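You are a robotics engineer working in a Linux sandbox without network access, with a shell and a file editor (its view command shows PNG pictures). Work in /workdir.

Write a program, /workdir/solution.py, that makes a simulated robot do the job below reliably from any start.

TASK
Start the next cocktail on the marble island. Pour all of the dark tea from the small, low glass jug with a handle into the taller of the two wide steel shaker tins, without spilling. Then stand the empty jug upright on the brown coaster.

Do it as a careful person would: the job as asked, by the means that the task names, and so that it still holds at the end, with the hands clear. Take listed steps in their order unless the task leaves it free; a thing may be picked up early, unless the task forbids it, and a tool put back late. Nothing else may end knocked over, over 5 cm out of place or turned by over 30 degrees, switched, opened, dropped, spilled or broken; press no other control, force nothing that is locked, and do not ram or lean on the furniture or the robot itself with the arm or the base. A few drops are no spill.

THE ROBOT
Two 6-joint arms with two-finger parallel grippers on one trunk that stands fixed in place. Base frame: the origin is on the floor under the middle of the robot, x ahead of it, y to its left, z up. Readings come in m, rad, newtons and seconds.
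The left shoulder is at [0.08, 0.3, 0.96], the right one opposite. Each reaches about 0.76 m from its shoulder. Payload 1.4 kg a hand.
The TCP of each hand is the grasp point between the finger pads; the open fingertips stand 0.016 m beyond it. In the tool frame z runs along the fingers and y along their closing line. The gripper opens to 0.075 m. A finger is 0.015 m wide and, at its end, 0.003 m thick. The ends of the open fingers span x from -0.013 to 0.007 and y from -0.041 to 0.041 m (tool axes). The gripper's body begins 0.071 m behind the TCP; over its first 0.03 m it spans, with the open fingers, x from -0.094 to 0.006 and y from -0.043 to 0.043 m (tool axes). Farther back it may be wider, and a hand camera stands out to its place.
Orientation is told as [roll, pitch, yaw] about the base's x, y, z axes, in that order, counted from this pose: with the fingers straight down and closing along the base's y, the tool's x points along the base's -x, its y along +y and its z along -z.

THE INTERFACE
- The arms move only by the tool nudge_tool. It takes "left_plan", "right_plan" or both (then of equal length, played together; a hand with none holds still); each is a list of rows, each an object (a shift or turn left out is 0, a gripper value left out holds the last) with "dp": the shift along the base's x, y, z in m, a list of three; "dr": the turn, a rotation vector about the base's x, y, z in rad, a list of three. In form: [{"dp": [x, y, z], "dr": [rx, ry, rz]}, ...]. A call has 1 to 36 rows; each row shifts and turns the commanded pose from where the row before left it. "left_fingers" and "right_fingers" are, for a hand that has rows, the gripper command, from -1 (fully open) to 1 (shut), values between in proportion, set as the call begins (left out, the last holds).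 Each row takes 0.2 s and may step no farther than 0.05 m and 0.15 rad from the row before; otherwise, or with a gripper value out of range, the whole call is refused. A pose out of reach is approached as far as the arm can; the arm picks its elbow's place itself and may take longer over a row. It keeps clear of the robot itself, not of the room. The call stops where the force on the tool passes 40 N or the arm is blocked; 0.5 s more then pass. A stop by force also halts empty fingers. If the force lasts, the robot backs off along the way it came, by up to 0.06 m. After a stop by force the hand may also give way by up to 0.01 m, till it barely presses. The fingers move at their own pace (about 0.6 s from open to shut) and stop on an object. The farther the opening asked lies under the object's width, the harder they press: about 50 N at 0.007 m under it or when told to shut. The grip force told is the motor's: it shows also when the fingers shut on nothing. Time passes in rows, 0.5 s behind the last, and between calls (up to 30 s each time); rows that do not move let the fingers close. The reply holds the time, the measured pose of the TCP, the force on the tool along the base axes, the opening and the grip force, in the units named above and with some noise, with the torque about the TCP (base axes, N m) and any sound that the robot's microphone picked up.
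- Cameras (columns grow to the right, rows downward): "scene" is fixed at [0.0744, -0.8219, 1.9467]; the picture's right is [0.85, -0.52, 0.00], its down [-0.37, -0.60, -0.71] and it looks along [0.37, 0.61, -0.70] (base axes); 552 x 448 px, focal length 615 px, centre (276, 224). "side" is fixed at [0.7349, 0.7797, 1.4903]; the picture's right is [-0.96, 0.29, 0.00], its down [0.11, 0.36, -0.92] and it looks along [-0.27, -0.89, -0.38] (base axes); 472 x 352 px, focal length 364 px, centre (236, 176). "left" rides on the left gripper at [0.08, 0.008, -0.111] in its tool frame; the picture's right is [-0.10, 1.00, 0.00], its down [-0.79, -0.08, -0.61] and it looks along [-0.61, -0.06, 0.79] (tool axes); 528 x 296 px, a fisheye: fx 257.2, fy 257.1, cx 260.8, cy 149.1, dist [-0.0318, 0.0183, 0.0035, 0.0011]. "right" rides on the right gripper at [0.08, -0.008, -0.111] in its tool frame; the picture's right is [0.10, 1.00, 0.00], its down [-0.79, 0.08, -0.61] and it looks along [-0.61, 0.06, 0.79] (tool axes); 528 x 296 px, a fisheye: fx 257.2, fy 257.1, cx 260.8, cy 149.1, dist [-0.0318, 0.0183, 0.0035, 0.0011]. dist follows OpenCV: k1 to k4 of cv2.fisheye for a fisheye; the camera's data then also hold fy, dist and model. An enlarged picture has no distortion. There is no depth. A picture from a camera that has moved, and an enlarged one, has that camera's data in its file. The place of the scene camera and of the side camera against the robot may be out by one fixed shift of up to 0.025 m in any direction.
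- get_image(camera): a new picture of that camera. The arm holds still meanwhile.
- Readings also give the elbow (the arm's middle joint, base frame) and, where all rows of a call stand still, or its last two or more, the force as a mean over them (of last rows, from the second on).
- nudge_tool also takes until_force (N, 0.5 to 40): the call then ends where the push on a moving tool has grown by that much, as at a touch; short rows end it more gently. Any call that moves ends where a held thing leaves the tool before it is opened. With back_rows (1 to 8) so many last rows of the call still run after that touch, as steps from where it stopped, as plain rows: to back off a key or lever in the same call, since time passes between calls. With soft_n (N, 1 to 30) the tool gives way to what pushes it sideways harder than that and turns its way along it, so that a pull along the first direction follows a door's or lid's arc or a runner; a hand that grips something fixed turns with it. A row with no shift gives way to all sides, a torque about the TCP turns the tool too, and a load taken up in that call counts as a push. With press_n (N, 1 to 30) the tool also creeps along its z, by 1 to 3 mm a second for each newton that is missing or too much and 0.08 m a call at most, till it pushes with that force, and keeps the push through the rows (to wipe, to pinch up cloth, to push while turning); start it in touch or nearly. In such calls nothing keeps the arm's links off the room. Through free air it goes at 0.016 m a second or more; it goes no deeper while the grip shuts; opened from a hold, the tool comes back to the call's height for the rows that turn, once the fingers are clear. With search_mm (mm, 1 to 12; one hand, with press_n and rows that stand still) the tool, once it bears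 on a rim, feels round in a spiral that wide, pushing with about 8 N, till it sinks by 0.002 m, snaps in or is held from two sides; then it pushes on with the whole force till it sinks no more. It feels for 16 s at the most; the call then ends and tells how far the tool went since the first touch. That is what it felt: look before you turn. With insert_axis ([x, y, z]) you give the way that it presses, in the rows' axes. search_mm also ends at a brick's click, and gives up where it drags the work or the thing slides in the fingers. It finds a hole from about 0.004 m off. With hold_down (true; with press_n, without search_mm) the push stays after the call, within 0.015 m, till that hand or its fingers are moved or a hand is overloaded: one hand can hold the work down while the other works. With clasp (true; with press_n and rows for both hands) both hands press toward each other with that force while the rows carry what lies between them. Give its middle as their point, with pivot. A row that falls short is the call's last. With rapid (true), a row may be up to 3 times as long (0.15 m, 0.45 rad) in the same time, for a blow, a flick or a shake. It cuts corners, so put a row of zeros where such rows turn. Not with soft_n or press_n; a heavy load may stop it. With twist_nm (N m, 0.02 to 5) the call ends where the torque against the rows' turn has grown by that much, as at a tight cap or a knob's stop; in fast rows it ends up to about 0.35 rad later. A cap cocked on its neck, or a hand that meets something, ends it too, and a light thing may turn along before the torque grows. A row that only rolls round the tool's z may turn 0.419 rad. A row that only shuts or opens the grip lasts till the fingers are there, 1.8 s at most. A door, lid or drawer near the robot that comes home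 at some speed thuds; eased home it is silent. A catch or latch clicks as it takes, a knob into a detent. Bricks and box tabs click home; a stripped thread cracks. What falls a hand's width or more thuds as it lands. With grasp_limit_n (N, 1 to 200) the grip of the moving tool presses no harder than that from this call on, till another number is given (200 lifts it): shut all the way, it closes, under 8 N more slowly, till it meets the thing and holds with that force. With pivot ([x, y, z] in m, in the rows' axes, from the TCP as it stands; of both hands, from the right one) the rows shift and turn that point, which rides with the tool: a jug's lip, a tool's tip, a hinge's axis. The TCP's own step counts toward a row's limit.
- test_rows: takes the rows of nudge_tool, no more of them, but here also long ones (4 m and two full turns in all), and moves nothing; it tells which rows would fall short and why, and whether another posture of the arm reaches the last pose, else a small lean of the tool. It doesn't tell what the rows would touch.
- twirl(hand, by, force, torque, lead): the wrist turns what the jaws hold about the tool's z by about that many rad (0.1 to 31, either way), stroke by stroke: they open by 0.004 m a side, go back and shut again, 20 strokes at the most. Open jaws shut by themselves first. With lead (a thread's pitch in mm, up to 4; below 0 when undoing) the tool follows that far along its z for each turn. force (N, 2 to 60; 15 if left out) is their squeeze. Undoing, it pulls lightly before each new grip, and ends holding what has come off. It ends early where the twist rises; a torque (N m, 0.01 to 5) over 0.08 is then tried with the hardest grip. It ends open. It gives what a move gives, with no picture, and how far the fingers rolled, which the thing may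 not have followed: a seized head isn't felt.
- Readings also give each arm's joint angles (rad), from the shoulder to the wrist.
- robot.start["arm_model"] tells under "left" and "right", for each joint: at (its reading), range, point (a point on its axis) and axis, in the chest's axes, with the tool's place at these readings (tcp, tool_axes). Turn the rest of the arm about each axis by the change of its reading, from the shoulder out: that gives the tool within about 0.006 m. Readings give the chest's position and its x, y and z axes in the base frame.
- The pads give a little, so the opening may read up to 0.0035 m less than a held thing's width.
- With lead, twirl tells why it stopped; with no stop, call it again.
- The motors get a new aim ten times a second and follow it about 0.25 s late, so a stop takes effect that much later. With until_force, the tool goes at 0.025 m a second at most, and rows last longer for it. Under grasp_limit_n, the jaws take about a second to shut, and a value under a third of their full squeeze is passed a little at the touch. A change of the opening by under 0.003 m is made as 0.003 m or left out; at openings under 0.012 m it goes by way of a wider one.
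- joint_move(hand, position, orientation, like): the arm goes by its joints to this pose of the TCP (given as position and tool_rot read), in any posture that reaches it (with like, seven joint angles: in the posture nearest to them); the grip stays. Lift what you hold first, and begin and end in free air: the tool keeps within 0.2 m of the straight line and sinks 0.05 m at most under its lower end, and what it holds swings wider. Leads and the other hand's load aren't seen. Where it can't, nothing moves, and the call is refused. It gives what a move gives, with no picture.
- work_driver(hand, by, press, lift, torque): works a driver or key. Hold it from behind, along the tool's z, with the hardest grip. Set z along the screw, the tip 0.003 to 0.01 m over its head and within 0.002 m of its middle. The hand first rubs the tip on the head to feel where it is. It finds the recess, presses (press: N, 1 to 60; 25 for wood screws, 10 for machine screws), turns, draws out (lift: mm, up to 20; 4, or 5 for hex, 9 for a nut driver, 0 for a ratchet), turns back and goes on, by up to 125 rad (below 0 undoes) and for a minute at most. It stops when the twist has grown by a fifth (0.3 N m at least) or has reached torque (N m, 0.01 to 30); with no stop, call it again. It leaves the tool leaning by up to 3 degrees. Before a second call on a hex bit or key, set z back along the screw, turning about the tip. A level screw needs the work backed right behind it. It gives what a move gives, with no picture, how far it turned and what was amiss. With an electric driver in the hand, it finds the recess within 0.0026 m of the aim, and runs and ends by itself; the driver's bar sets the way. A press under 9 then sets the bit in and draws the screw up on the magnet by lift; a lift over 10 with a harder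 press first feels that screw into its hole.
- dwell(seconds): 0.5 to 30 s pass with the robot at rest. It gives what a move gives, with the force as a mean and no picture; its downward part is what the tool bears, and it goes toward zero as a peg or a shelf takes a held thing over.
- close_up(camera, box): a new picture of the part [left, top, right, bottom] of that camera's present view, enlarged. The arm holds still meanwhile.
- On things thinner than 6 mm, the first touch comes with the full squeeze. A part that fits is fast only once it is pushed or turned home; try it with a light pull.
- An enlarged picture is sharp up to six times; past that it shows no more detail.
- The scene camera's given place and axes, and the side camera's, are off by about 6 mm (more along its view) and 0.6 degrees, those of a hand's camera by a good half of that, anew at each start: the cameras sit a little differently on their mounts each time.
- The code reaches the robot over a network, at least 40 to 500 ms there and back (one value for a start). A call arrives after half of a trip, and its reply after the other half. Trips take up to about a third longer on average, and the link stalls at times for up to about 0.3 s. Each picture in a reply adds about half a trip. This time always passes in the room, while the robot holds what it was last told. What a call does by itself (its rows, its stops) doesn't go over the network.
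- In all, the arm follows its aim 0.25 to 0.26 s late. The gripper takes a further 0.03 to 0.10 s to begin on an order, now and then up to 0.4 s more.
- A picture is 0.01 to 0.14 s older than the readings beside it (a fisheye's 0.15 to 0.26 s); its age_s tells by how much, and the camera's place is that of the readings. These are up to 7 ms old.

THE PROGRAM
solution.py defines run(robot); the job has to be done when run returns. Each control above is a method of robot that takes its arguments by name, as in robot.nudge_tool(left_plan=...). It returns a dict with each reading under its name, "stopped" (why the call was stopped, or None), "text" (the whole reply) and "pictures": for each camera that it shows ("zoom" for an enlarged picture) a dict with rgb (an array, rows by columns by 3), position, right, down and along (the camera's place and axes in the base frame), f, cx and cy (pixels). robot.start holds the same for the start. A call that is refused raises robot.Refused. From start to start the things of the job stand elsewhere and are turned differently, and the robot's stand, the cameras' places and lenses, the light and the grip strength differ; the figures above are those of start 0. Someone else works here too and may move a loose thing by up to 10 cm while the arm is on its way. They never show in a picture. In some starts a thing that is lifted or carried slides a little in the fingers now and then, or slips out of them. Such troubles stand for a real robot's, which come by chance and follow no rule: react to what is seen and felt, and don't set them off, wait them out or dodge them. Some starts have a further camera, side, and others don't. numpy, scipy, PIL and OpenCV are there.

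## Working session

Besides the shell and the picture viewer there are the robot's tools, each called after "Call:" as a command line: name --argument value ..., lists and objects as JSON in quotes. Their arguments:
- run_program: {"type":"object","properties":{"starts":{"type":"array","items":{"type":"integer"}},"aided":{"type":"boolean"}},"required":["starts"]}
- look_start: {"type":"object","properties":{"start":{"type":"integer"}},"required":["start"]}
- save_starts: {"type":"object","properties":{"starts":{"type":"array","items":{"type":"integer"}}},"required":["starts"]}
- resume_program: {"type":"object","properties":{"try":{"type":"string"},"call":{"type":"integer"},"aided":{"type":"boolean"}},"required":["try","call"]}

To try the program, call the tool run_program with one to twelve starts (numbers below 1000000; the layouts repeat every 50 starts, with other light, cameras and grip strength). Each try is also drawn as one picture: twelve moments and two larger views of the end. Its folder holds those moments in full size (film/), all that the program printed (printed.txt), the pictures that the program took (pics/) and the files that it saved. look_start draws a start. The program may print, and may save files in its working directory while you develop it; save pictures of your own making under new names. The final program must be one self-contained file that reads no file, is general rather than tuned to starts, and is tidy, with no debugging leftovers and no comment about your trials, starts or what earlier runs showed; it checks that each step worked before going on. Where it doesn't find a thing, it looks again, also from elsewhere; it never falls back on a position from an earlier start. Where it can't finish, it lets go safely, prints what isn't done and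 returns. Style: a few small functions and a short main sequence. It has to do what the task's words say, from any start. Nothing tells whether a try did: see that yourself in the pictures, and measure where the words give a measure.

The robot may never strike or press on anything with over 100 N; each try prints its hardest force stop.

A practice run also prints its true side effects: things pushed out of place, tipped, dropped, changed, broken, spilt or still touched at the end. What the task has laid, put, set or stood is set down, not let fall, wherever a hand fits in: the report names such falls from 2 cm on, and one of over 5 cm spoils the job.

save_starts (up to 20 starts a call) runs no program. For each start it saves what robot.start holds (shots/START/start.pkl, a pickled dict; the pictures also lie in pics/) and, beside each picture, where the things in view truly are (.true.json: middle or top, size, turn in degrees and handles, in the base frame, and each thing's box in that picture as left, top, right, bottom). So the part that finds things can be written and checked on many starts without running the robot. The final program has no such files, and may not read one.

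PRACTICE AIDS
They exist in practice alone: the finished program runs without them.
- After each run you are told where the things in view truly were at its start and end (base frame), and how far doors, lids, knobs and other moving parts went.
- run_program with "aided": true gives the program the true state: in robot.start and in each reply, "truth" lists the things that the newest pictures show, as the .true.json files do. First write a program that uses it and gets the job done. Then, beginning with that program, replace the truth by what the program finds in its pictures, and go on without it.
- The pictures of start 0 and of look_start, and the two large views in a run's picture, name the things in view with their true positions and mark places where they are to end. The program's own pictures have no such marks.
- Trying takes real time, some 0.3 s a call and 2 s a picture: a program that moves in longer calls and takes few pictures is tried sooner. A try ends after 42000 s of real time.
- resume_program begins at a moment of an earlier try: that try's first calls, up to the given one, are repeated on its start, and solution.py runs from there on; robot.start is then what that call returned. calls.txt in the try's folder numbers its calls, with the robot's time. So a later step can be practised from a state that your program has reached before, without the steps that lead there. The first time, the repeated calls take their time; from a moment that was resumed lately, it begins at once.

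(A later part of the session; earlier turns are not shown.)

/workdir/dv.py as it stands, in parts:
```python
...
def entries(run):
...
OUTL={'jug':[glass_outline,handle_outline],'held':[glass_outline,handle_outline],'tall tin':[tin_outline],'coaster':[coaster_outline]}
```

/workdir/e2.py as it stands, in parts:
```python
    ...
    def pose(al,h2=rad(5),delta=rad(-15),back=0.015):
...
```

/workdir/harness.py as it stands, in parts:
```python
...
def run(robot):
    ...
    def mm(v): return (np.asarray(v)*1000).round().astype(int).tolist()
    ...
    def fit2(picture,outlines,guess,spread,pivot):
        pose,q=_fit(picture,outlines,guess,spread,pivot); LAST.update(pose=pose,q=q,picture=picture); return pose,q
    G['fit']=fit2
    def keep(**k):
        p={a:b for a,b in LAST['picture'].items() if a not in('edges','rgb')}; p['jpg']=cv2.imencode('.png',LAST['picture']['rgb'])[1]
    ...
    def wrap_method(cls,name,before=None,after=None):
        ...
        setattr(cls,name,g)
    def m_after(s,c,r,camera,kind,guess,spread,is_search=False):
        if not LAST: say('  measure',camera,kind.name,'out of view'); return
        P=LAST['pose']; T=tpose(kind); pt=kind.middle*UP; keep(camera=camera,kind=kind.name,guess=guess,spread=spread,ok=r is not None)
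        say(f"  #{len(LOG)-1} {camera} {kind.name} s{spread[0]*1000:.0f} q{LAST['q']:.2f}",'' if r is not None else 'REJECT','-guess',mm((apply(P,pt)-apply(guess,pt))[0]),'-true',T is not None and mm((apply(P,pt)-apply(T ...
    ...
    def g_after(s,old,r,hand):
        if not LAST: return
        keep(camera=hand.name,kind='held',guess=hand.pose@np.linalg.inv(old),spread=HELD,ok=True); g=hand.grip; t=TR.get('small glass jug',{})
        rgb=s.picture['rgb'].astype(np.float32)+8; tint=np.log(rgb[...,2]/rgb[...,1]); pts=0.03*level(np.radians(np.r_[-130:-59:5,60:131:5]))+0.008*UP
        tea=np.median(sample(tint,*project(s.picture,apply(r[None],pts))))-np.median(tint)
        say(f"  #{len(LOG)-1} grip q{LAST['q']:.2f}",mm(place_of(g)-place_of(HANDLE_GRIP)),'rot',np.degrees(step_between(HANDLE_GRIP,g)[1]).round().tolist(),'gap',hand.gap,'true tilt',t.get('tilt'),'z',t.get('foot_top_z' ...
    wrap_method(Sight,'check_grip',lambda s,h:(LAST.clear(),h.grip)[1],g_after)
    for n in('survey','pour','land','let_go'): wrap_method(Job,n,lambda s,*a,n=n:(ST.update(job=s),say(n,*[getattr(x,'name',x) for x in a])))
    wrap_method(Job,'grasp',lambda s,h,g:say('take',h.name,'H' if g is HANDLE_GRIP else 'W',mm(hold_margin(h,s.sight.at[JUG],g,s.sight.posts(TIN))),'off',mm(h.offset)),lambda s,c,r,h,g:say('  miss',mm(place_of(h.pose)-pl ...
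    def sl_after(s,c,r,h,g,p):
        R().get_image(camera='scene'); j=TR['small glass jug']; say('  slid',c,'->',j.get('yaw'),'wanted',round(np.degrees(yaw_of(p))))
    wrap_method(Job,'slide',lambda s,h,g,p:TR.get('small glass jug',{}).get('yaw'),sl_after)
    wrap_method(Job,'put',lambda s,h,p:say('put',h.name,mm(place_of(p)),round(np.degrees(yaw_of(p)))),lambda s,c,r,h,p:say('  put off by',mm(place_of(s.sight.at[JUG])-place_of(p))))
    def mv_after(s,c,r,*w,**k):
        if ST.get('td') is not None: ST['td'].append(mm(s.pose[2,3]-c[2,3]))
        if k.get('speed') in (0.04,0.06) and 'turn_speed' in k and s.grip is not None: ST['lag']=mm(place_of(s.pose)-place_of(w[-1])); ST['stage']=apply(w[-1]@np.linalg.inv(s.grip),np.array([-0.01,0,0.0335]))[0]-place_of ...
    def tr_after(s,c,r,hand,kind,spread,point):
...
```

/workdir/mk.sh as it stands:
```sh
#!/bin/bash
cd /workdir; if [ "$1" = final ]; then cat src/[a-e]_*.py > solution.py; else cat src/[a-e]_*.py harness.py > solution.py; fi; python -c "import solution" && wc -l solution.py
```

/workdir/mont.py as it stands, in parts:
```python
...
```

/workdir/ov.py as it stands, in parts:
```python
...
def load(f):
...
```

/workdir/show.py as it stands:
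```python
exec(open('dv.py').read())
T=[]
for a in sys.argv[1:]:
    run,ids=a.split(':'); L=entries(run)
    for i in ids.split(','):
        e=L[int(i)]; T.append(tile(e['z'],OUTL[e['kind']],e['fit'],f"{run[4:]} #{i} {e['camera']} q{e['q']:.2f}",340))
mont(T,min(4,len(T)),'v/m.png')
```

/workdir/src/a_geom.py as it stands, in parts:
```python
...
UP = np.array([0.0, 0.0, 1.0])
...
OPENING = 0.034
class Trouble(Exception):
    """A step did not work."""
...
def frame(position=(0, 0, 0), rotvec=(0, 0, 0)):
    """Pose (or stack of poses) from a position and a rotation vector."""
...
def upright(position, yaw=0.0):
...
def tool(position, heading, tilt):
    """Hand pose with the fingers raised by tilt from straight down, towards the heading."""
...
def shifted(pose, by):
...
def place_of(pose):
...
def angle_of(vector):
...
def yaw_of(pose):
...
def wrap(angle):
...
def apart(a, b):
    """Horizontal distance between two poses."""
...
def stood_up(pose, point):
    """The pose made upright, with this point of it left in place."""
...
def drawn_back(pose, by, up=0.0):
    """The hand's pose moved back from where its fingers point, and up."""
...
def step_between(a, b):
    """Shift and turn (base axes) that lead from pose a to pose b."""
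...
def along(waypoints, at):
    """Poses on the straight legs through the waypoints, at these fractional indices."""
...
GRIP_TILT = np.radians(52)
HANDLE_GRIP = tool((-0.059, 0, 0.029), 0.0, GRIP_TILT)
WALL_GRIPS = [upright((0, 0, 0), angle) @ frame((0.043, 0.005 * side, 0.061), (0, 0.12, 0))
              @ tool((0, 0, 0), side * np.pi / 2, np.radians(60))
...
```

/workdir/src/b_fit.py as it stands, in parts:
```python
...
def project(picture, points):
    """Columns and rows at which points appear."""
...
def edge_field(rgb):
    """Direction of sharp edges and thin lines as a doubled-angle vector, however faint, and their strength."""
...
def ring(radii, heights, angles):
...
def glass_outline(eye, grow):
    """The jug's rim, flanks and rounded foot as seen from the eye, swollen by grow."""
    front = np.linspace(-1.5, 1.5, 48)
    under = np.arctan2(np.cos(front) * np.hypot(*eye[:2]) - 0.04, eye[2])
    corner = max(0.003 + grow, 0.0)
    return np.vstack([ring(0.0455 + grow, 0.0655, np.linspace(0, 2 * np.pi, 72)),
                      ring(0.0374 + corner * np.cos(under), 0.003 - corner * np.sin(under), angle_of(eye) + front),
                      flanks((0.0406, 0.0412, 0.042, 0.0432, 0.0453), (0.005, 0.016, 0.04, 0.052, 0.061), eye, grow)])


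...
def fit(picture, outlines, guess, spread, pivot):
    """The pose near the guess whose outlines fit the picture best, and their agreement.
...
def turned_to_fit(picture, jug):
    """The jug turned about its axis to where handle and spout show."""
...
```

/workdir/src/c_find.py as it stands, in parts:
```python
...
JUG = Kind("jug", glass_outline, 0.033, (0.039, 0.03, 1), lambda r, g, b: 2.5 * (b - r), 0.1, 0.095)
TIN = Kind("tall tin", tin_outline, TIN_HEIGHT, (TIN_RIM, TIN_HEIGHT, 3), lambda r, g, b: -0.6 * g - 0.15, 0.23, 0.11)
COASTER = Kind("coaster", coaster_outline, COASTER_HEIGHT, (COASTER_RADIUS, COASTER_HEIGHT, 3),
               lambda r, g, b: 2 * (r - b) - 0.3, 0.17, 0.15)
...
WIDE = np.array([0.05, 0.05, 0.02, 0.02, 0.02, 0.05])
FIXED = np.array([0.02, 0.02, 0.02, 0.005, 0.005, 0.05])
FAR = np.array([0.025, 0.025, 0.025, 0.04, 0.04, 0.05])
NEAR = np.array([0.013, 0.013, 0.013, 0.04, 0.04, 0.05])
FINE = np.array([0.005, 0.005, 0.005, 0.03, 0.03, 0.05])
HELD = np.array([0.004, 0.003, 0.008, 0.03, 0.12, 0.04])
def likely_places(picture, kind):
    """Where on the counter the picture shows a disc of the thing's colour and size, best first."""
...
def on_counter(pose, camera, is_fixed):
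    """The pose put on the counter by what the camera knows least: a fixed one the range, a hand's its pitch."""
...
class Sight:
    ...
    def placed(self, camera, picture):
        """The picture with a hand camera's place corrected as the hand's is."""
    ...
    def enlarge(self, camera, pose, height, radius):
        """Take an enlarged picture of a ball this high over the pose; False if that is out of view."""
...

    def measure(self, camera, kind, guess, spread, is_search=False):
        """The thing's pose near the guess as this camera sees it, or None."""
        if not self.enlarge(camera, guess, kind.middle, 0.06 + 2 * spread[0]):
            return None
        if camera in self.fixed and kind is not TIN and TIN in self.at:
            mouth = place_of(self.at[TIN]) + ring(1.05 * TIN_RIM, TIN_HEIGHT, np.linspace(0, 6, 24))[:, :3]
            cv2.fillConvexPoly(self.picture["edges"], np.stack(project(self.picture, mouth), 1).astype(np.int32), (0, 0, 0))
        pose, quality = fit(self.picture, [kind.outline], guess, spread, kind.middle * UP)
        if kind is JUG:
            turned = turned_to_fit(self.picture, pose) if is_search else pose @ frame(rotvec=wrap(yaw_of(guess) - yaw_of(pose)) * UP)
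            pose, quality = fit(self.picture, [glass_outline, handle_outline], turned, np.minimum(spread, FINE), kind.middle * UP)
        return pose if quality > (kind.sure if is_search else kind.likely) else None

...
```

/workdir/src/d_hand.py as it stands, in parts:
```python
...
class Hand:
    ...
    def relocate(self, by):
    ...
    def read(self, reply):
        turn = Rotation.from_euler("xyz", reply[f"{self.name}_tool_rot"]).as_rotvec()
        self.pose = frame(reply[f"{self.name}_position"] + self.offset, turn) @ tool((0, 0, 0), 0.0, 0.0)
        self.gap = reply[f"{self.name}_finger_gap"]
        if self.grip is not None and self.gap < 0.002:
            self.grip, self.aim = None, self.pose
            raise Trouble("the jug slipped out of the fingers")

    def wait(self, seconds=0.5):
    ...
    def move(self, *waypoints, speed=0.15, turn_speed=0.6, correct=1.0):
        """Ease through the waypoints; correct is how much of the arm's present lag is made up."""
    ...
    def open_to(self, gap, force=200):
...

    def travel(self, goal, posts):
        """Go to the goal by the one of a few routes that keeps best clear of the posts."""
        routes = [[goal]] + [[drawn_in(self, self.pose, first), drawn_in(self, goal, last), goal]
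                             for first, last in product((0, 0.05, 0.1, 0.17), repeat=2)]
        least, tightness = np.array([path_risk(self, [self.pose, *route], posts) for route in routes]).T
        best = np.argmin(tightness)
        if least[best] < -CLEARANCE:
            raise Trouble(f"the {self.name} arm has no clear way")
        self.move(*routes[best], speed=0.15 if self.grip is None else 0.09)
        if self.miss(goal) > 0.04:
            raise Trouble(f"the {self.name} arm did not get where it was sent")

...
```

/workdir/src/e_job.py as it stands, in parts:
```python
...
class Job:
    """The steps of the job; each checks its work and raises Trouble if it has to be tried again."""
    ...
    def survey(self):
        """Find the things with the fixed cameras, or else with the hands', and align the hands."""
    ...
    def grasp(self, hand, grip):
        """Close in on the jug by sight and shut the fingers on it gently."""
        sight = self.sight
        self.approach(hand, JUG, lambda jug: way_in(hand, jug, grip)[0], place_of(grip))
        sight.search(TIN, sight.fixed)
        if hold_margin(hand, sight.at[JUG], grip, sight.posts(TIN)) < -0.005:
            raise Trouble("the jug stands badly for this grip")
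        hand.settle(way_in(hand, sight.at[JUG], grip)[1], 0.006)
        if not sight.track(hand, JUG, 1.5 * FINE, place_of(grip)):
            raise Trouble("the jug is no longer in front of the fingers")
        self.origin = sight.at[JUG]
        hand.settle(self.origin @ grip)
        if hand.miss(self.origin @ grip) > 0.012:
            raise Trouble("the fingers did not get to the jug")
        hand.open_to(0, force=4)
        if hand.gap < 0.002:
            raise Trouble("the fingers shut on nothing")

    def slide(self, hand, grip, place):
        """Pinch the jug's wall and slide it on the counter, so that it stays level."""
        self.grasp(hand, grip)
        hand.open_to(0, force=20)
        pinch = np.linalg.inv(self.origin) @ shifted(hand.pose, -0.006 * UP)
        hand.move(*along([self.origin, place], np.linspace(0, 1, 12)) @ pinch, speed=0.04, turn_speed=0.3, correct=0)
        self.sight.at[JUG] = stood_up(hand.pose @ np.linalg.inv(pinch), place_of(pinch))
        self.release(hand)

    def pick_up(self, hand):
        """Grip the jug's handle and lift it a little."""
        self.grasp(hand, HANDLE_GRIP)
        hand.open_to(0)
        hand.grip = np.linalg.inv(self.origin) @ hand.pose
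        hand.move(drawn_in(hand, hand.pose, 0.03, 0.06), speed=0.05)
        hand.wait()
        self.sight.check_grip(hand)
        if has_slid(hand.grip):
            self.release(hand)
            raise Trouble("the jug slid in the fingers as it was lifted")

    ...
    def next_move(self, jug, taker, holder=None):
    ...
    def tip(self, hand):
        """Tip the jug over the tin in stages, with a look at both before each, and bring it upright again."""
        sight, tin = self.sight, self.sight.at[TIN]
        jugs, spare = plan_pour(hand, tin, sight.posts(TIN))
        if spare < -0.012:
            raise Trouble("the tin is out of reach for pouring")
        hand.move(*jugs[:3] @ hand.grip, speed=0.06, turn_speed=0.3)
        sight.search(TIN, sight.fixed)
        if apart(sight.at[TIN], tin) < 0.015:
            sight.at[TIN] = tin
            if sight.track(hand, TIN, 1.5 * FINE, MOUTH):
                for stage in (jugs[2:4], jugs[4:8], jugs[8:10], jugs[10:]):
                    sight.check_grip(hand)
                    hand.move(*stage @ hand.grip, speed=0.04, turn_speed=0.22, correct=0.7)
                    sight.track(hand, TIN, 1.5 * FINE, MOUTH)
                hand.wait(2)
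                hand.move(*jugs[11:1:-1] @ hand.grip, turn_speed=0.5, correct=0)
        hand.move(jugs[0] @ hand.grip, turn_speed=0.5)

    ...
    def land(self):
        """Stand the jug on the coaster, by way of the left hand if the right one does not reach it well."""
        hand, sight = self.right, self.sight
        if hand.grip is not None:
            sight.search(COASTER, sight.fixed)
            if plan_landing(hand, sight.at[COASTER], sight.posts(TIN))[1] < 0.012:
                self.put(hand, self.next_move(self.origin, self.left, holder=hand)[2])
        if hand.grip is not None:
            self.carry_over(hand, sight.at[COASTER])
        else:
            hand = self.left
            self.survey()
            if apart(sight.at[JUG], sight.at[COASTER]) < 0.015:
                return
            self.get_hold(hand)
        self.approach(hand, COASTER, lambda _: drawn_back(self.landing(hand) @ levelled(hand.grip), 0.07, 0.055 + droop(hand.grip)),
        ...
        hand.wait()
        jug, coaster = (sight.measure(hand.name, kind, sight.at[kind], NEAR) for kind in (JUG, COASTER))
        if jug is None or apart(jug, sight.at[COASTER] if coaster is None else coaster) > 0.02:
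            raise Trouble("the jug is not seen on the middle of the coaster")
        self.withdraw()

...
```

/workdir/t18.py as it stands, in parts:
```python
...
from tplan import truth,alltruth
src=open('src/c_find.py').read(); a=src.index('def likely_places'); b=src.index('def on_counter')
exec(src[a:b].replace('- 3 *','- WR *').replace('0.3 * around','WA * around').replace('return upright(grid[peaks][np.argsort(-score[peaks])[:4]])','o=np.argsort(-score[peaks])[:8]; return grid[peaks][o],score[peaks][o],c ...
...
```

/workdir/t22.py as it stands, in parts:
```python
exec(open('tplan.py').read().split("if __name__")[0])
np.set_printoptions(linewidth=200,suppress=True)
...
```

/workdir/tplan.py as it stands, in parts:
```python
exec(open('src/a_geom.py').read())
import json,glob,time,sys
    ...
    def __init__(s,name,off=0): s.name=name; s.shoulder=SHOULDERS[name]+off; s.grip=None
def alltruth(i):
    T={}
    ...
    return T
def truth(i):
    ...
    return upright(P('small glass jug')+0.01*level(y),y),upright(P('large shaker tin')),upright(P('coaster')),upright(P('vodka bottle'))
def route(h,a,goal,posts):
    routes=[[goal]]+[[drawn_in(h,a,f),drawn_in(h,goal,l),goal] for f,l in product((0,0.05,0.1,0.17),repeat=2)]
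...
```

```bash
cd /workdir; python - <<'E'
p='src/e_job.py'; s=open(p).read()
s=s.replace('''"""Close in on the jug by sight and shut the fingers on it gently."""''','''"""Close in on the jug by sight and shut the fingers on it."""''')
s=s.replace('''        hand.open_to(0, force=4)
        if hand.gap < 0.002:
            raise Trouble("the fingers shut on nothing")
''','''        hand.open_to(0)
        if hand.gap < 0.002 or hand.squeeze < 30:
            raise Trouble("the fingers got no firm hold")
''')
s=s.replace('''        hand.open_to(0, force=20)
''','').replace('''        self.grasp(hand, HANDLE_GRIP)
        hand.open_to(0)
''','''        self.grasp(hand, HANDLE_GRIP)
''')
open(p,'w').write(s)
p='src/d_hand.py'; s=open(p).read()
s=s.replace('''        self.gap = reply[f"{self.name}_finger_gap"]''','''        self.gap, self.squeeze = reply[f"{self.name}_finger_gap"], reply[f"{self.name}_finger_force"]''')
open(p,'w').write(s)
p='src/a_geom.py'; s=open(p).read()
s=s.replace("tool((-0.059, 0, 0.029), 0.0, GRIP_TILT)","tool((-0.062, 0, 0.029), 0.0, GRIP_TILT)")
open(p,'w').write(s)
E
cat > exp2.py <<'E'

# ---- experiment: wall pinch
def run(robot):
    TR={}; LASTR={}
    class R:
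        Refused=robot.Refused; start=robot.start
        def __getattr__(s,n):
            def f(**k):
                r=getattr(robot,n)(**k); LASTR.update(r)
                for t in r.get('truth') or []: TR[t['name']]=t
                return r
            return f
    rb=R(); job=Job(rb); G=globals(); sight=job.sight; right,left=job.right,job.left
    for k in range(3):
        job.survey(); hand,grip,goal=job.next_move(sight.at[JUG],right)
        if grip is HANDLE_GRIP: break
        n=[0]
        def tell(tag):
            sight.enlarge(hand.name,hand.pose,0.0,0.09); cv2.imwrite(f'w{k}_{n[0]}.png',sight.picture['rgb'][...,::-1]); n[0]+=1
            j=TR['small glass jug']; print(' ',tag,j['yaw'],j['tilt'],j['centre'],'hand',round(np.degrees(angle_of(hand.pose[:3,2]))),(1000*place_of(hand.pose)).round(),hand.gap,hand.squeeze)
        print(hand.name,'grip at',round(np.degrees(angle_of(place_of(grip)))),'heading',round(np.degrees(angle_of(grip[:3,2]))),'to',round(np.degrees(yaw_of(goal))),(1000*(place_of(goal)-place_of(sight.at[JUG]))).round())
        job.grasp(hand,grip); tell('shut')
        pinch=np.linalg.inv(job.origin)@shifted(hand.pose,-0.006*UP)
        P=along([job.origin,goal],np.linspace(0,1,12))@pinch
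        hand.move(*P[:6],speed=0.04,turn_speed=0.3,correct=0); tell('half')
        hand.move(*P[6:],speed=0.04,turn_speed=0.3,correct=0); tell('end')
        hand.open_to(0,force=3); hand.open_to(OPENING); tell('open')
        hand.move(drawn_back(hand.pose, 0.015, 0.04), drawn_back(hand.pose, 0.08, 0.055), speed=0.06); tell('away')
E
cat src/[a-e]_*.py exp2.py > solution.py; python -c "import solution"
```

```text
(no output)
```

Call:
run_program --starts '[2]' --aided true

```text
start 2: the program ran to its end; ended at 129 s after 98 calls; force stops 0; side effects: something was spilt; picture: runs/020_start2/film.png
truly, at the start (base frame, m): small glass jug middle [0.652, -0.06, 0.948], turned 163.0 degrees; large shaker tin middle [0.687, -0.225, 1.003], turned -7.0 degrees; coaster middle [0.569, 0.15, 0.918], turned 170.0 degrees; vodka bottle middle [0.73, 0.293, 1.067], turned 82.0 degrees; tall cocktail glass middle [0.7, -0.473, 0.994], turned 90.0 degrees; ice cube middle [0.685, -0.467, 1.054], turned 71.0 degrees; ice cube middle [0.715, -0.464, 1.055], turned -56.0 degrees; tall cocktail glass middle [0.696, -0.572, 0.994], turned 90.0 degrees
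truly, at the end (base frame, m): small glass jug middle [0.623, -0.105, 0.948], turned 88.0 degrees; large shaker tin middle [0.636, -0.23, 1.003], turned -9.0 degrees; coaster middle [0.569, 0.15, 0.918], turned 170.0 degrees; small shaker tin middle [0.846, -0.037, 0.977], turned 90.0 degrees; black napkin middle [0.828, 0.076, 0.917], its own corners [[0.921, 0.01, 0.916], [0.922, 0.016, 0.917], [0.914, 0.014, 0.918], [0.914, 0.016, 0.919]], 26% lying open; long bar spoon middle [0.857, 0.123, 0.921], turned -175.0 degrees; wide glass lid middle [0.859, 0.066, 0.935], turned 90.0 degrees; island barware drawer middle [0.798, -0.025, 0.763], slid to 0.0 (shut 0.0, open 0.4); sugar syrup cup middle [0.891, -0.194, 0.965], turned 90.0 degrees; ice cube middle [0.685, -0.467, 1.054], turned 71.0 degrees; ice cube middle [0.715, -0.464, 1.055], turned -56.0 degrees; tall cocktail glass middle [0.7, -0.473, 0.994], turned 90.0 degrees; steel jigger middle [0.864, 0.172, 0.976], turned 90.0 degrees; vodka bottle middle [0.73, 0.293, 1.067], turned 82.0 degrees; blueberry middle [0.952, -0.028, 0.932], turned 165.0 degrees
truly, parts that move: island barware drawer slides from 0 (shut) to 400 (open) mm: 0 at the start, 0 to 0 on the way, 0 at the end
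right grip at -42 heading -129 to 125 [-39. -30.   0.]
  shut -173.0 3 [0.669, -0.041, 0.949] hand 32 [630. -16. 982.] 0.0055 55.1
  half 173.0 4 [0.663, -0.049, 0.951] hand 16 [633. -19. 984.] 0.0055 55.6
  end 152.0 6 [0.635, -0.079, 0.951] hand -4 [621. -38. 984.] 0.0055 54.5
  open 152.0 0 [0.634, -0.078, 0.948] hand -4 [618. -38. 979.] 0.0343 0.1
  away 152.0 0 [0.634, -0.078, 0.948] hand -6 [ 538.  -35. 1016.] 0.0343 0.1
right grip at -42 heading -129 to 122 [-22.   0.   0.]
  shut 167.0 3 [0.653, -0.066, 0.949] hand 21 [618. -28. 982.] 0.0044 54.9
  half 155.0 3 [0.647, -0.068, 0.949] hand 9 [621. -25. 983.] 0.0044 55.3
  end 139.0 3 [0.634, -0.075, 0.95] hand -7 [621. -26. 982.] 0.0044 55.1
  open 140.0 0 [0.632, -0.073, 0.948] hand -8 [618. -27. 979.] 0.0343 0.2
  away 140.0 0 [0.632, -0.073, 0.948] hand -9 [ 539.  -17. 1020.] 0.0343 0.0
right grip at 132 heading -141 to 109 [-22. -30.   0.]
  shut 117.0 4 [0.649, -0.07, 0.952] hand -2 [633. -98. 984.] 0.0057 55.6
  half 106.0 2 [0.646, -0.076, 0.95] hand -12 [ 624. -102.  981.] 0.0057 54.9
  end 89.0 2 [0.625, -0.103, 0.95] hand -29 [ 596. -120.  979.] 0.0055 55.2
  open 88.0 0 [0.623, -0.105, 0.948] hand -30 [ 594. -124.  978.] 0.0343 0.1
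  away 88.0 0 [0.623, -0.105, 0.948] hand -31 [ 528.  -86. 1020.] 0.0343 0.1
```

View /workdir/runs/020_start2/film.png

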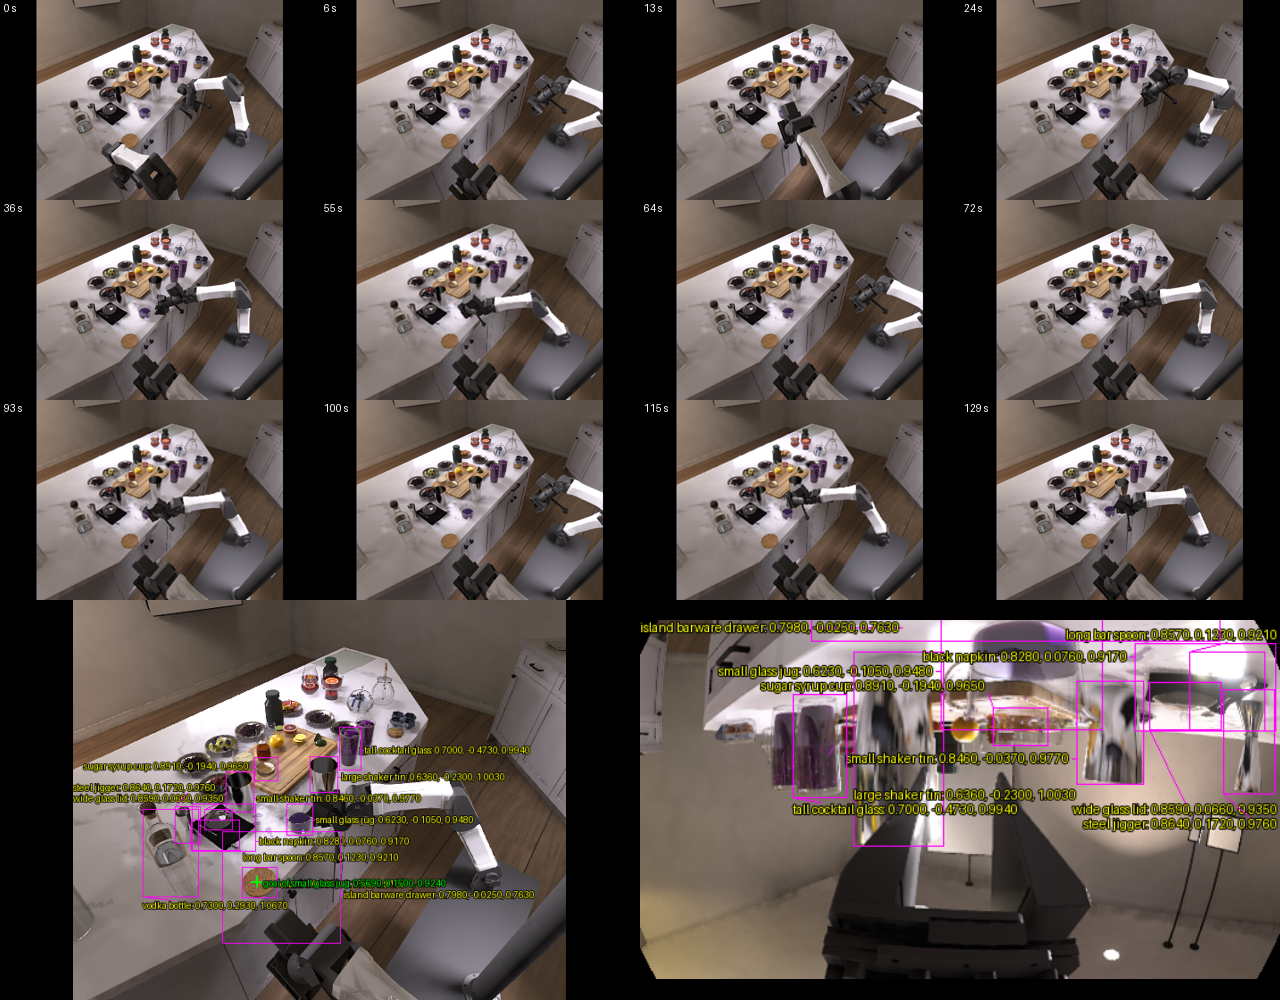

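```bash
cd /workdir; python - <<'E'
import json,glob
for f in sorted(glob.glob('runs/020_start2/pics/*.json'))[:3]: print(f,list(json.load(open(f)))[:12])
E
ls runs/020_start2 runs/020_start2/film; ls runs/020_start2/pics | grep scene.png | tr '\n' ' '
```

```text
runs/020_start2/pics/000_left.json ['position', 'right', 'down', 'along', 'f', 'cx', 'cy', 'fy', 'dist', 'model', 'age_s']
runs/020_start2/pics/000_right.json ['position', 'right', 'down', 'along', 'f', 'cx', 'cy', 'fy', 'dist', 'model', 'age_s']
runs/020_start2/pics/000_scene.json ['position', 'right', 'down', 'along', 'f', 'cx', 'cy', 'age_s']
runs/020_start2:
calls.txt
film
film.png
pics
printed.txt
solution.py
w0_0.png
w0_1.png
w0_2.png
w0_3.png
w0_4.png
w1_0.png
w1_1.png
w1_2.png
w1_3.png
w1_4.png
w2_0.png
w2_1.png
w2_2.png
w2_3.png
w2_4.png

runs/020_start2/film:
00_0s.png
01_6s.png
02_13s.png
03_24s.png
04_36s.png
05_55s.png
06_64s.png
07_72s.png
08_93s.png
09_100s.png
10_115s.png
11_129s.png
000_scene.png 004_scene.png 006_scene.png 008_scene.png 014_scene.png 023_scene.png 032_scene.png 055_scene.png 057_scene.png 059_scene.png 065_scene.png 086_scene.png 088_scene.png 090_scene.png 096_scene.png 
```

```bash
cd /workdir; export OMP_NUM_THREADS=1 OPENBLAS_NUM_THREADS=1; grep -n "tall tin" runs/017_start7/text.txt | sed -n 4,14p | cut -c1-120; python show.py 017_start7:17,18,21,35,41,19 017_start2:80 017_start38:27; cat dv.py
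```

```text
22: 51    83   #14 scene tall tin s20 q0.36  -guess [-2, -1, 4] -true [8, -11, 4] 
26: 64   109   #17 scene tall tin s20 q0.20 REJECT -guess [-1, -1, 5] -true [-27, 103, 5] 
27: 65   109   #18 scene tall tin s20 q0.37  -guess [-2, -1, 5] -true [8, -11, 5] 
28: 67   112   #19 right tall tin s13 q0.26  -guess [2, -5, -13] -true [12, -15, -13] 
30: 71   119   #21 scene tall tin s20 q0.14 REJECT -guess [-41, -16, 56] -true [61, 18, 56] 
31: 72   119   #22 scene tall tin s20 q0.31  -guess [-2, -1, 1] -true [10, -11, 1] 
32: 74   122   #23 right tall tin s8 q0.19  -guess [-6, -2, 7] -true [4, -12, 7] 
35: 78   126   #25 right tall tin s8 q0.22  -guess [1, 1, -2] -true [11, -9, -2] 
38: 82   134   #27 right tall tin s8 q0.26  -guess [6, 2, -4] -true [16, -8, -4] 
41: 86   140   #29 right tall tin s8 q0.26  -guess [4, 1, -3] -true [14, -9, -3] 
44: 90   148   #31 right tall tin s8 q0.22  -guess [4, 2, -3] -true [14, -8, -3] 
import glob,json,pickle,time,sys
for _f in sorted(glob.glob('src/[a-c]_*.py')): exec(open(_f).read())
from ov import load
from mont import mont
np.set_printoptions(precision=3,suppress=True,linewidth=200)
def draw(im,p,outlines,pose,col=(0,255,0),k=1):
    L=lines_of(outlines,p,pose,0.002); u,v=project(p,apply(pose,L[L[:,6]==1][::2,:3]))
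    for a,b in zip(u,v):
        if abs(a)<1e4 and abs(b)<1e4: cv2.circle(im,(int(((a+.5)*k-.5)*16),int(((b+.5)*k-.5)*16)),14,col,-1,cv2.LINE_AA,4)
def bgr(p,k=1): return cv2.resize(p['rgb'][:,:,::-1],None,fx=k,fy=k,interpolation=cv2.INTER_CUBIC)
def true_poses(T):
    P=lambda n:np.array([*T[n]['centre'][:2],0.915]); j=T['small glass jug']; y=np.radians(j['yaw'])
    return {'jug':upright(np.array(j['centre'])-0.0333*UP+0.01*level(y),y),'tin':upright(P('large shaker tin')),'co':upright(P('coaster'))}
def logs(pattern):
    for f in sorted(glob.glob(f'runs/{pattern}/log.pkl')):
        for e in pickle.load(open(f,'rb')): e['run']=f.split('/')[1]; yield e
def tile(p,outlines,pose,text,size=320):
    k=size/p['rgb'].shape[1]; im=bgr(p,k)
    if pose is not None: draw(im,p,outlines,pose,k=k)
    if p['down'][2]>0: im=im[::-1,::-1].copy()
    cv2.putText(im,text,(3,14),0,0.42,(0,255,255),1); return im
def entries(run):
    L=pickle.load(open(f'runs/{run}/log.pkl','rb'))
    for e in L: e['z']['rgb']=cv2.imdecode(e['z']['jpg'],1); e['z']['edges']=None
    return L
OUTL={'jug':[glass_outline,handle_outline],'held':[glass_outline,handle_outline],'tall tin':[tin_outline],'coaster':[coaster_outline]}
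```

View /workdir/v/m.png

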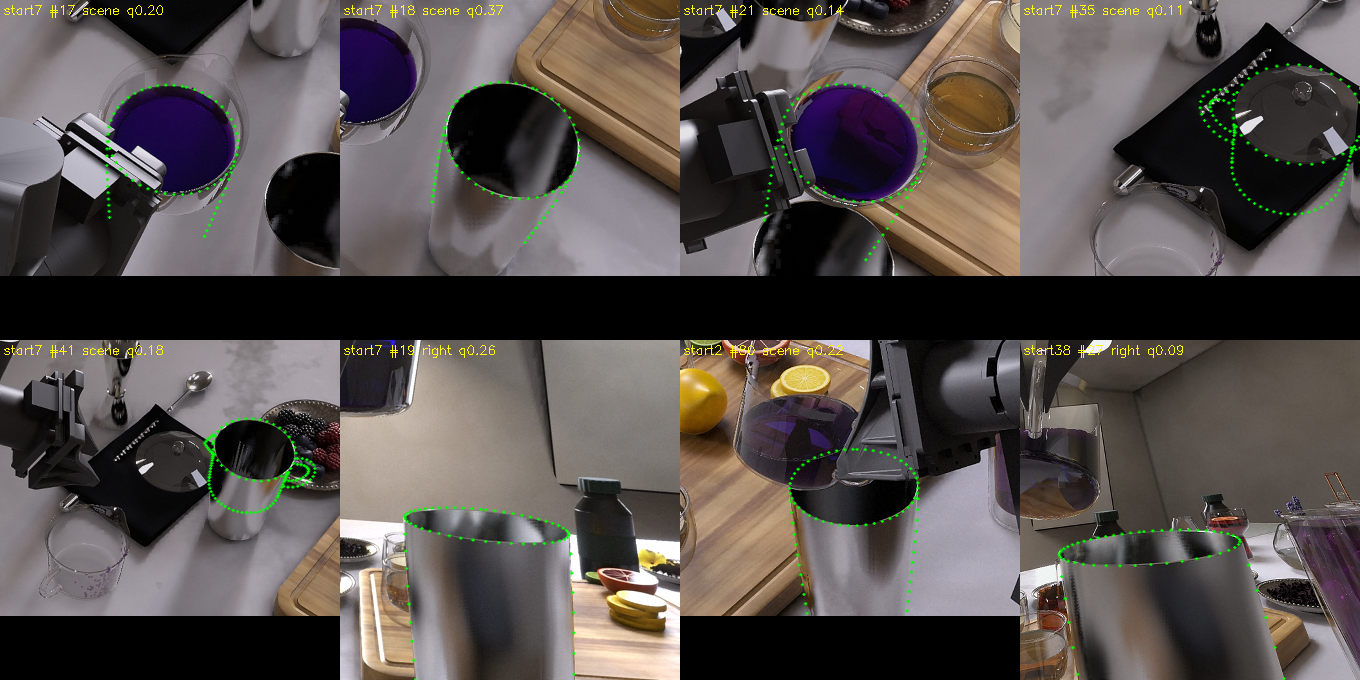

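```bash
cd /workdir; export OMP_NUM_THREADS=1 OPENBLAS_NUM_THREADS=1; python - <<'E'
def sub(p,a,b):
    s=open(p).read(); assert a in s,(p,a); open(p,'w').write(s.replace(a,b))
sub('src/a_geom.py',"frame((0.043, 0.005 * side, 0.061), (0, 0.12, 0))","frame((0.043, -0.006 * side, 0.059), (0, 0.12, 0))")
sub('src/e_job.py','''        hand.open_to(0)
        if hand.gap < 0.002 or hand.squeeze < 30:
''','''        if not hand.shut():
''')
sub('src/d_hand.py','''    def travel(''','''    def shut(self):
        """Let the fingers find the thing slowly, then take it anew with full force; whether they hold it."""
        self.open_to(0, force=5)
        self.open_to(0.015)
        self.open_to(0)
        return self.gap > 0.002 and self.squeeze > 25

    def travel(''')
sub('src/c_find.py',"lambda r, g, b: -0.6 * g - 0.15, 0.23","lambda r, g, b: 0.4 * g - b - 0.15, 0.23")
sub('src/b_fit.py','''    front = np.linspace(-1.5, 1.5, 48)
    under = np.arctan2(np.cos(front) * np.hypot(*eye[:2]) - 0.04, eye[2])
''','''    above = np.copysign(1, eye[2])
    front = np.linspace(-1.5, 1.5, 48) + np.arccos(above)
    under = np.arctan2(above * (np.cos(front) * np.hypot(*eye[:2]) - 0.04), abs(eye[2]))
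''')
E
cat > t25.py <<'E'
exec(open('dv.py').read())
# held fits from two guesses
for run in sys.argv[1:]:
  for i,e in enumerate(entries(run)):
    if e['kind']!='held': continue
    p=e['z']; p['edges']=edge_field(p['rgb']); o=[]
    pv=place_of(HANDLE_GRIP)
    for d in (0,0.35):
        g=e['guess']@frame(pv,(0,d,0))@frame(-pv)
        P,q=fit(p,OUTL['held'],g,HELD,pv); o.append(f"q{q:.3f} tilt {np.degrees(np.arccos(P[2,2])):3.0f} d{np.degrees(step_between(np.eye(4),np.linalg.inv(e['guess'])@P)[1][1]):3.0f}")
    print(run,i,'true',e['truth']['small glass jug']['tilt'],*o,sep=' | ')
E
python t25.py 017_start38 017_start3; cat bench.py | head -40
```

```text
017_start38 | 22 | true | 24 | q0.167 tilt  11 d  9 | q0.185 tilt  23 d 20
017_start38 | 25 | true | 6 | q0.160 tilt  13 d  1 | q0.176 tilt   3 d 13
017_start38 | 28 | true | 32 | q0.109 tilt   1 d 10 | q0.215 tilt  30 d 40
017_start38 | 43 | true | 6 | q0.164 tilt   7 d  2 | q0.164 tilt   8 d  3
017_start38 | 50 | true | 7 | q0.172 tilt   3 d -4 | q0.171 tilt   3 d -2
017_start38 | 53 | true | 6 | q0.169 tilt   8 d  3 | q0.161 tilt   4 d  7
017_start38 | 56 | true | 18 | q0.167 tilt  22 d  1 | q0.148 tilt  19 d  6
017_start38 | 58 | true | 26 | q0.144 tilt  33 d -4 | q0.122 tilt  28 d 13
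017_start38 | 60 | true | 65 | q0.134 tilt  70 d -0 | q0.108 tilt  71 d 17
017_start38 | 62 | true | 86 | q0.143 tilt  90 d  2 | q0.121 tilt  90 d 17
017_start38 | 64 | true | 8 | q0.177 tilt  12 d -2 | q0.138 tilt   6 d 17
017_start38 | 67 | true | 4 | q0.169 tilt   3 d  1 | q0.167 tilt   1 d  5
017_start3 | 10 | true | 5 | q0.140 tilt   2 d -7 | q0.113 tilt  16 d 11
017_start3 | 13 | true | 4 | q0.137 tilt   7 d  5 | q0.147 tilt   3 d  8
017_start3 | 16 | true | 15 | q0.161 tilt  23 d  1 | q0.127 tilt  19 d 16
017_start3 | 18 | true | 24 | q0.152 tilt  31 d  0 | q0.120 tilt  29 d 18
017_start3 | 20 | true | 64 | q0.118 tilt  71 d  3 | q0.112 tilt  71 d 17
017_start3 | 22 | true | 83 | q0.137 tilt  90 d -0 | q0.109 tilt  90 d 13
017_start3 | 24 | true | 9 | q0.152 tilt  14 d -2 | q0.116 tilt   1 d 12
017_start3 | 35 | true | 3 | q0.145 tilt   3 d -0 | q0.118 tilt  14 d 11
017_start3 | 37 | true | 4 | q0.144 tilt   3 d  3 | q0.133 tilt  15 d 16
exec(open('dv.py').read())
from multiprocessing import Pool
cv2.setNumThreads(1)
FIX=np.array([.008,.008,.008,.005,.005,.05]); FAR=np.array([.02,.02,.02,.04,.04,.08]); NEAR=np.array([.01,.01,.012,.04,.04,.07]); HELD=np.array([.004,.003,.008,.03,.12,.04])
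def items(pattern):
    out=[]
    for run in sorted({e['run'] for e in logs(pattern)}):
        full=True
        for e in logs(run):
            tag=e['tag']; full&=not tag.startswith('pour')
            for k,z in e['zoom'].items():
                if z is None or k not in('jug','held'): continue
                O=['glass_outline','handle_outline']
                if k=='held':
                    if e['gap']<0.003 or tag=='liftW': continue
                    T,sp,pv,g=e['pose']@np.linalg.inv(e['grip']),HELD,(-0.059,0,0.044),'held'
                else:
                    T,pv=true_poses(e['truth'])['jug'],(0,0,0.033)
                    g,sp=('fixed',FAR*[1,1,1,.12,.12,.6]) if e['camera'] in('scene','side') else ('look',FAR) if tag.startswith('look') else (tag[:2],NEAR)
                out.append(dict(id=f"{run[:3]}.{run[9:]} {tag} {e['camera'][:2]}",g=g+('' if full else '0'),z=z,O=O,T=T,sp=sp,pv=np.array(pv)))
    return out
def O(d): return [globals()[o] for o in d['O']]
def one(a):
    i,k,par=a; P.update(par); d=IT[i]; r=np.random.default_rng(i*100+k).normal(size=6)*d['sp']*0.7
    base=d.get('F',d['T']); r*=1.4 if 'F' in d else 0.8
    return fit(d['z'],O(d),base@frame(d['pv']+r[:3],r[3:])@frame(-d['pv']),d['sp'],d['pv'])
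def err(d,F,G):
    c=np.array([[0,0,0.033]]); a,b=apply(F,c)[0]-d['z']['position'],apply(G,c)[0]-d['z']['position']; n=np.linalg.norm
    return np.array([1000*n(a/n(a)-b/n(b))*n(b),100*(n(a)/n(b)-1),np.degrees(np.arccos(min(1,F[:3,2]@G[:3,2]))),np.degrees(wrap(yaw_of(np.linalg.inv(G)@F)))])
def bad(d,F):
    e=abs(err(d,F,d['F'])); return e[0]>3 or e[1]>2.5 or e[2]>4 or e[3]>6
def runall(par,K,idx):
    with Pool(2) as p: R=p.map(one,[(i,k,par) for i in idx for k in range(K)],chunksize=4)
    return [R[j*K:(j+1)*K] for j in range(len(idx))]
def bad(d,F):
    e=abs(err(d,F,d['F']))
    if d['g'][:4] in('fixe','look'): return e[0]>3 or e[1]>3 or e[3]>8
    pts=np.array([[-0.059,0,0.044],[0,-0.046,0.066],[0,0,0]]); return np.linalg.norm(apply(F,pts)-apply(d['F'],pts),axis=1).max()>0.006
```

```bash
cd /workdir; export OMP_NUM_THREADS=1 OPENBLAS_NUM_THREADS=1; python - <<'E'
def sub(p,a,b):
    s=open(p).read(); assert a in s,(p,a); open(p,'w').write(s.replace(a,b))
p='src/c_find.py'; s=open(p).read()
i=s.index('    def measure(')
s=s[:i]+'''    def measure(self, camera, kind, guess, spread, scan_yaw=False):
        """The thing's pose near the guess as this camera sees it, and the fit's agreement: 0 if it isn't there."""
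        if not self.enlarge(camera, guess, kind.middle, 0.06 + 2 * spread[0]):
            return guess, 0.0
        if camera in self.fixed and kind is not TIN and TIN in self.at:
            mouth = place_of(self.at[TIN]) + ring(1.05 * TIN_RIM, TIN_HEIGHT, np.linspace(0, 6, 24))[:, :3]
            cv2.fillConvexPoly(self.picture["edges"], np.stack(project(self.picture, mouth), 1).astype(np.int32), (0, 0, 0))
        middle = kind.middle * UP
        pose, quality = fit(self.picture, [kind.outline], guess, spread, middle)
        if kind is JUG:
            turned = turned_to_fit(self.picture, pose) if scan_yaw else pose @ frame(rotvec=wrap(yaw_of(guess) - yaw_of(pose)) * UP)
            pose, quality = fit(self.picture, [glass_outline, handle_outline], turned, np.minimum(spread, FINE), middle)
        is_near = apart(stood_up(pose, middle), guess) < 2.4 * spread[0]
        return pose, quality if is_near and quality > kind.likely else 0.0

    def guesses(self, picture, kind, spread):
        """Where to look for the thing: by its colour, and at and around its last place if it has one."""
        places = likely_places(picture, kind)
        if kind not in self.at:
            return [(place, spread) for place in places]
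        last = self.at[kind]
        return [(last, spread), *((place, spread) for place in places if 0.02 < apart(place, last) < 0.15), (last, WIDE)]

    def search(self, kind, cameras):
        """Find the thing with one of these cameras; whether that worked."""
        for camera in cameras:
            is_fixed = camera in self.fixed
            picture = self.placed(camera, self.robot.get_image(camera=camera)["pictures"][camera])
            best, found = kind.sure, None
            for guess, spread in self.guesses(picture, kind, FIXED if is_fixed else FAR):
                if best > 1.3 * kind.sure or spread is WIDE and (found is not None or kind is not JUG):
                    break
                pose, quality = self.measure(camera, kind, guess, spread, scan_yaw=True)
                if kind in self.at:
                    quality *= 1.25 if apart(pose, self.at[kind]) < 0.012 else 1.0
                if quality > best and abs(pose[2, 3] - COUNTER_Z) < 0.05:
                    best, found = quality, pose
            if found is not None:
                self.at[kind] = on_counter(found, picture, True) if is_fixed else stood_up(found, kind.middle * UP)
                return True
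        return False

    def align(self, hand):
        """Correct the hand's place roughly, by a thing that it sees from afar and a fixed camera sees too."""
        for kind in (JUG, COASTER):
            if self.search(kind, self.fixed):
                pose, quality = self.measure(hand.name, kind, self.at[kind], FAR)
                if quality:
                    seen = 0.6 * place_of(pose) + 0.4 * place_of(on_counter(pose, self.picture, False))
                    return hand.relocate(place_of(self.at[kind]) - seen)

    def track(self, hand, kind, spread, point):
        """Whether the hand sees the thing about where it is known to be; if so, that point of it corrects the hand's place."""
        hand.wait()
        pose, quality = self.measure(hand.name, kind, self.at[kind], spread)
        if quality:
            hand.relocate(place_of(self.at[kind]) - place_of(stood_up(pose, point)))
            self.at[kind] = upright(place_of(self.at[kind]), yaw_of(pose))
        return quality > 0

    def confirm(self, hand, kind, point):
        """Track the thing, looking for it anew if it is not in its place. Reflections can pass for the tin, so it always is."""
        if kind is TIN:
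            self.search(TIN, self.fixed)
        return (self.track(hand, kind, NEAR, point)
                or self.search(kind, self.fixed + [hand.name]) and self.track(hand, kind, FAR, point))

    def check_grip(self, hand):
        """Measure how the jug now lies in the fingers of the resting hand, and return its pose."""
        jug, pinch = hand.pose @ np.linalg.inv(hand.grip), place_of(hand.grip)
        if self.enlarge(hand.name, jug, JUG.middle, 0.08):
            (kept, kept_quality), (swung, swung_quality) = (
                fit(self.picture, [glass_outline, handle_outline], jug @ frame(pinch, (0, swing, 0)) @ frame(-pinch), HELD, pinch)
                for swing in (0.0, 0.35))
            if max(kept_quality, swung_quality) > JUG.likely:
                jug = swung if swung_quality > kept_quality + 0.005 else kept
                hand.grip = np.linalg.inv(jug) @ hand.pose
        return jug
'''
open(p,'w').write(s)
sub('src/e_job.py','''        jug, coaster = (sight.measure(hand.name, kind, sight.at[kind], NEAR) for kind in (JUG, COASTER))
        if jug is None or apart(jug, sight.at[COASTER] if coaster is None else coaster) > 0.02:
''','''        (jug, jug_seen), (coaster, coaster_seen) = (sight.measure(hand.name, kind, sight.at[kind], NEAR) for kind in (JUG, COASTER))
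        if not jug_seen or apart(jug, coaster if coaster_seen else sight.at[COASTER]) > 0.02:
''')
sub('src/e_job.py',"if apart(sight.at[TIN], tin) < 0.015:","if apart(sight.at[TIN], tin) < 0.03:")
sub('harness.py',"def m_after(s,c,r,camera,kind,guess,spread,is_search=False):\n","def m_after(s,c,r,camera,kind,guess,spread,scan_yaw=False):\n        r=r[0] if r[1] else None\n")
sub('harness.py',"pose,q=_fit(picture,outlines,guess,spread,pivot); LAST.update(pose=pose,q=q,picture=picture); return pose,q","pose,q=_fit(picture,outlines,guess,spread,pivot)\n        if not(spread is HELD and LAST and q<LAST['q']+0.005): LAST.update(pose=pose,q=q,picture=picture)\n        return pose,q")
sub('harness.py',"mm(place_of(h.pose)-place_of(s.origin@g)),mm(h.gap))","mm(place_of(np.linalg.inv(s.origin)@h.pose)-place_of(g)),mm(h.gap),round(h.squeeze),twist(s,h))")
sub('harness.py',"    wrap_method(Job,'grasp'","    def twist(s,h):\n        j=TR['small glass jug']; R().get_image(camera=h.name); k=TR['small glass jug']; return f\"tw{(k['yaw']-j['yaw']+180)%360-180:.0f}/{k['tilt']}\"\n    wrap_method(Job,'grasp'")
E
./mk.sh; python - <<'E'
exec(open('/workdir/dv.py').read())
import inspect; print(inspect.getsource(load))
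E
```

```text
1059 solution.py
def load(f):
    p={k:(np.array(v) if isinstance(v,list) else v) for k,v in json.load(open(f[:-4]+'.json')).items()}
    p['rgb']=cv2.imread(f)[:,:,::-1].copy(); return p
```

```bash
cd /workdir; export OMP_NUM_THREADS=1 OPENBLAS_NUM_THREADS=1; cat > t26.py <<'E'
exec(open('dv.py').read())
_s=open('tplan.py').read(); exec(_s[_s.index('def alltruth'):_s.index('def route')])
from collections import Counter
for cam in ('scene','side'):
  for kind,k in ((TIN,1),(JUG,0),(COASTER,2)):
    R=[]
    for i in range(40):
        fs=glob.glob(f'shots/{i}/pics/*_{cam}.png')
        if not fs: continue
        T=truth(i)[k]; C=likely_places(load(fs[0]),kind); r=[j for j,c in enumerate(C) if apart(c,T)<0.06]
        R.append((r[0] if r else -1,i))
    print(cam,kind.name,Counter(r for r,i in R),[i for r,i in R if r<0])
E
python t26.py
```

```text
scene tall tin Counter({0: 39, 1: 1}) []
scene jug Counter({0: 40}) []
scene coaster Counter({0: 40}) []
side tall tin Counter({0: 21, -1: 11, 1: 3, 2: 3, 3: 2}) [0, 3, 15, 20, 21, 24, 25, 29, 30, 35, 37]
side jug Counter({0: 35, -1: 4, 1: 1}) [18, 30, 32, 37]
side coaster Counter({0: 40}) []
```

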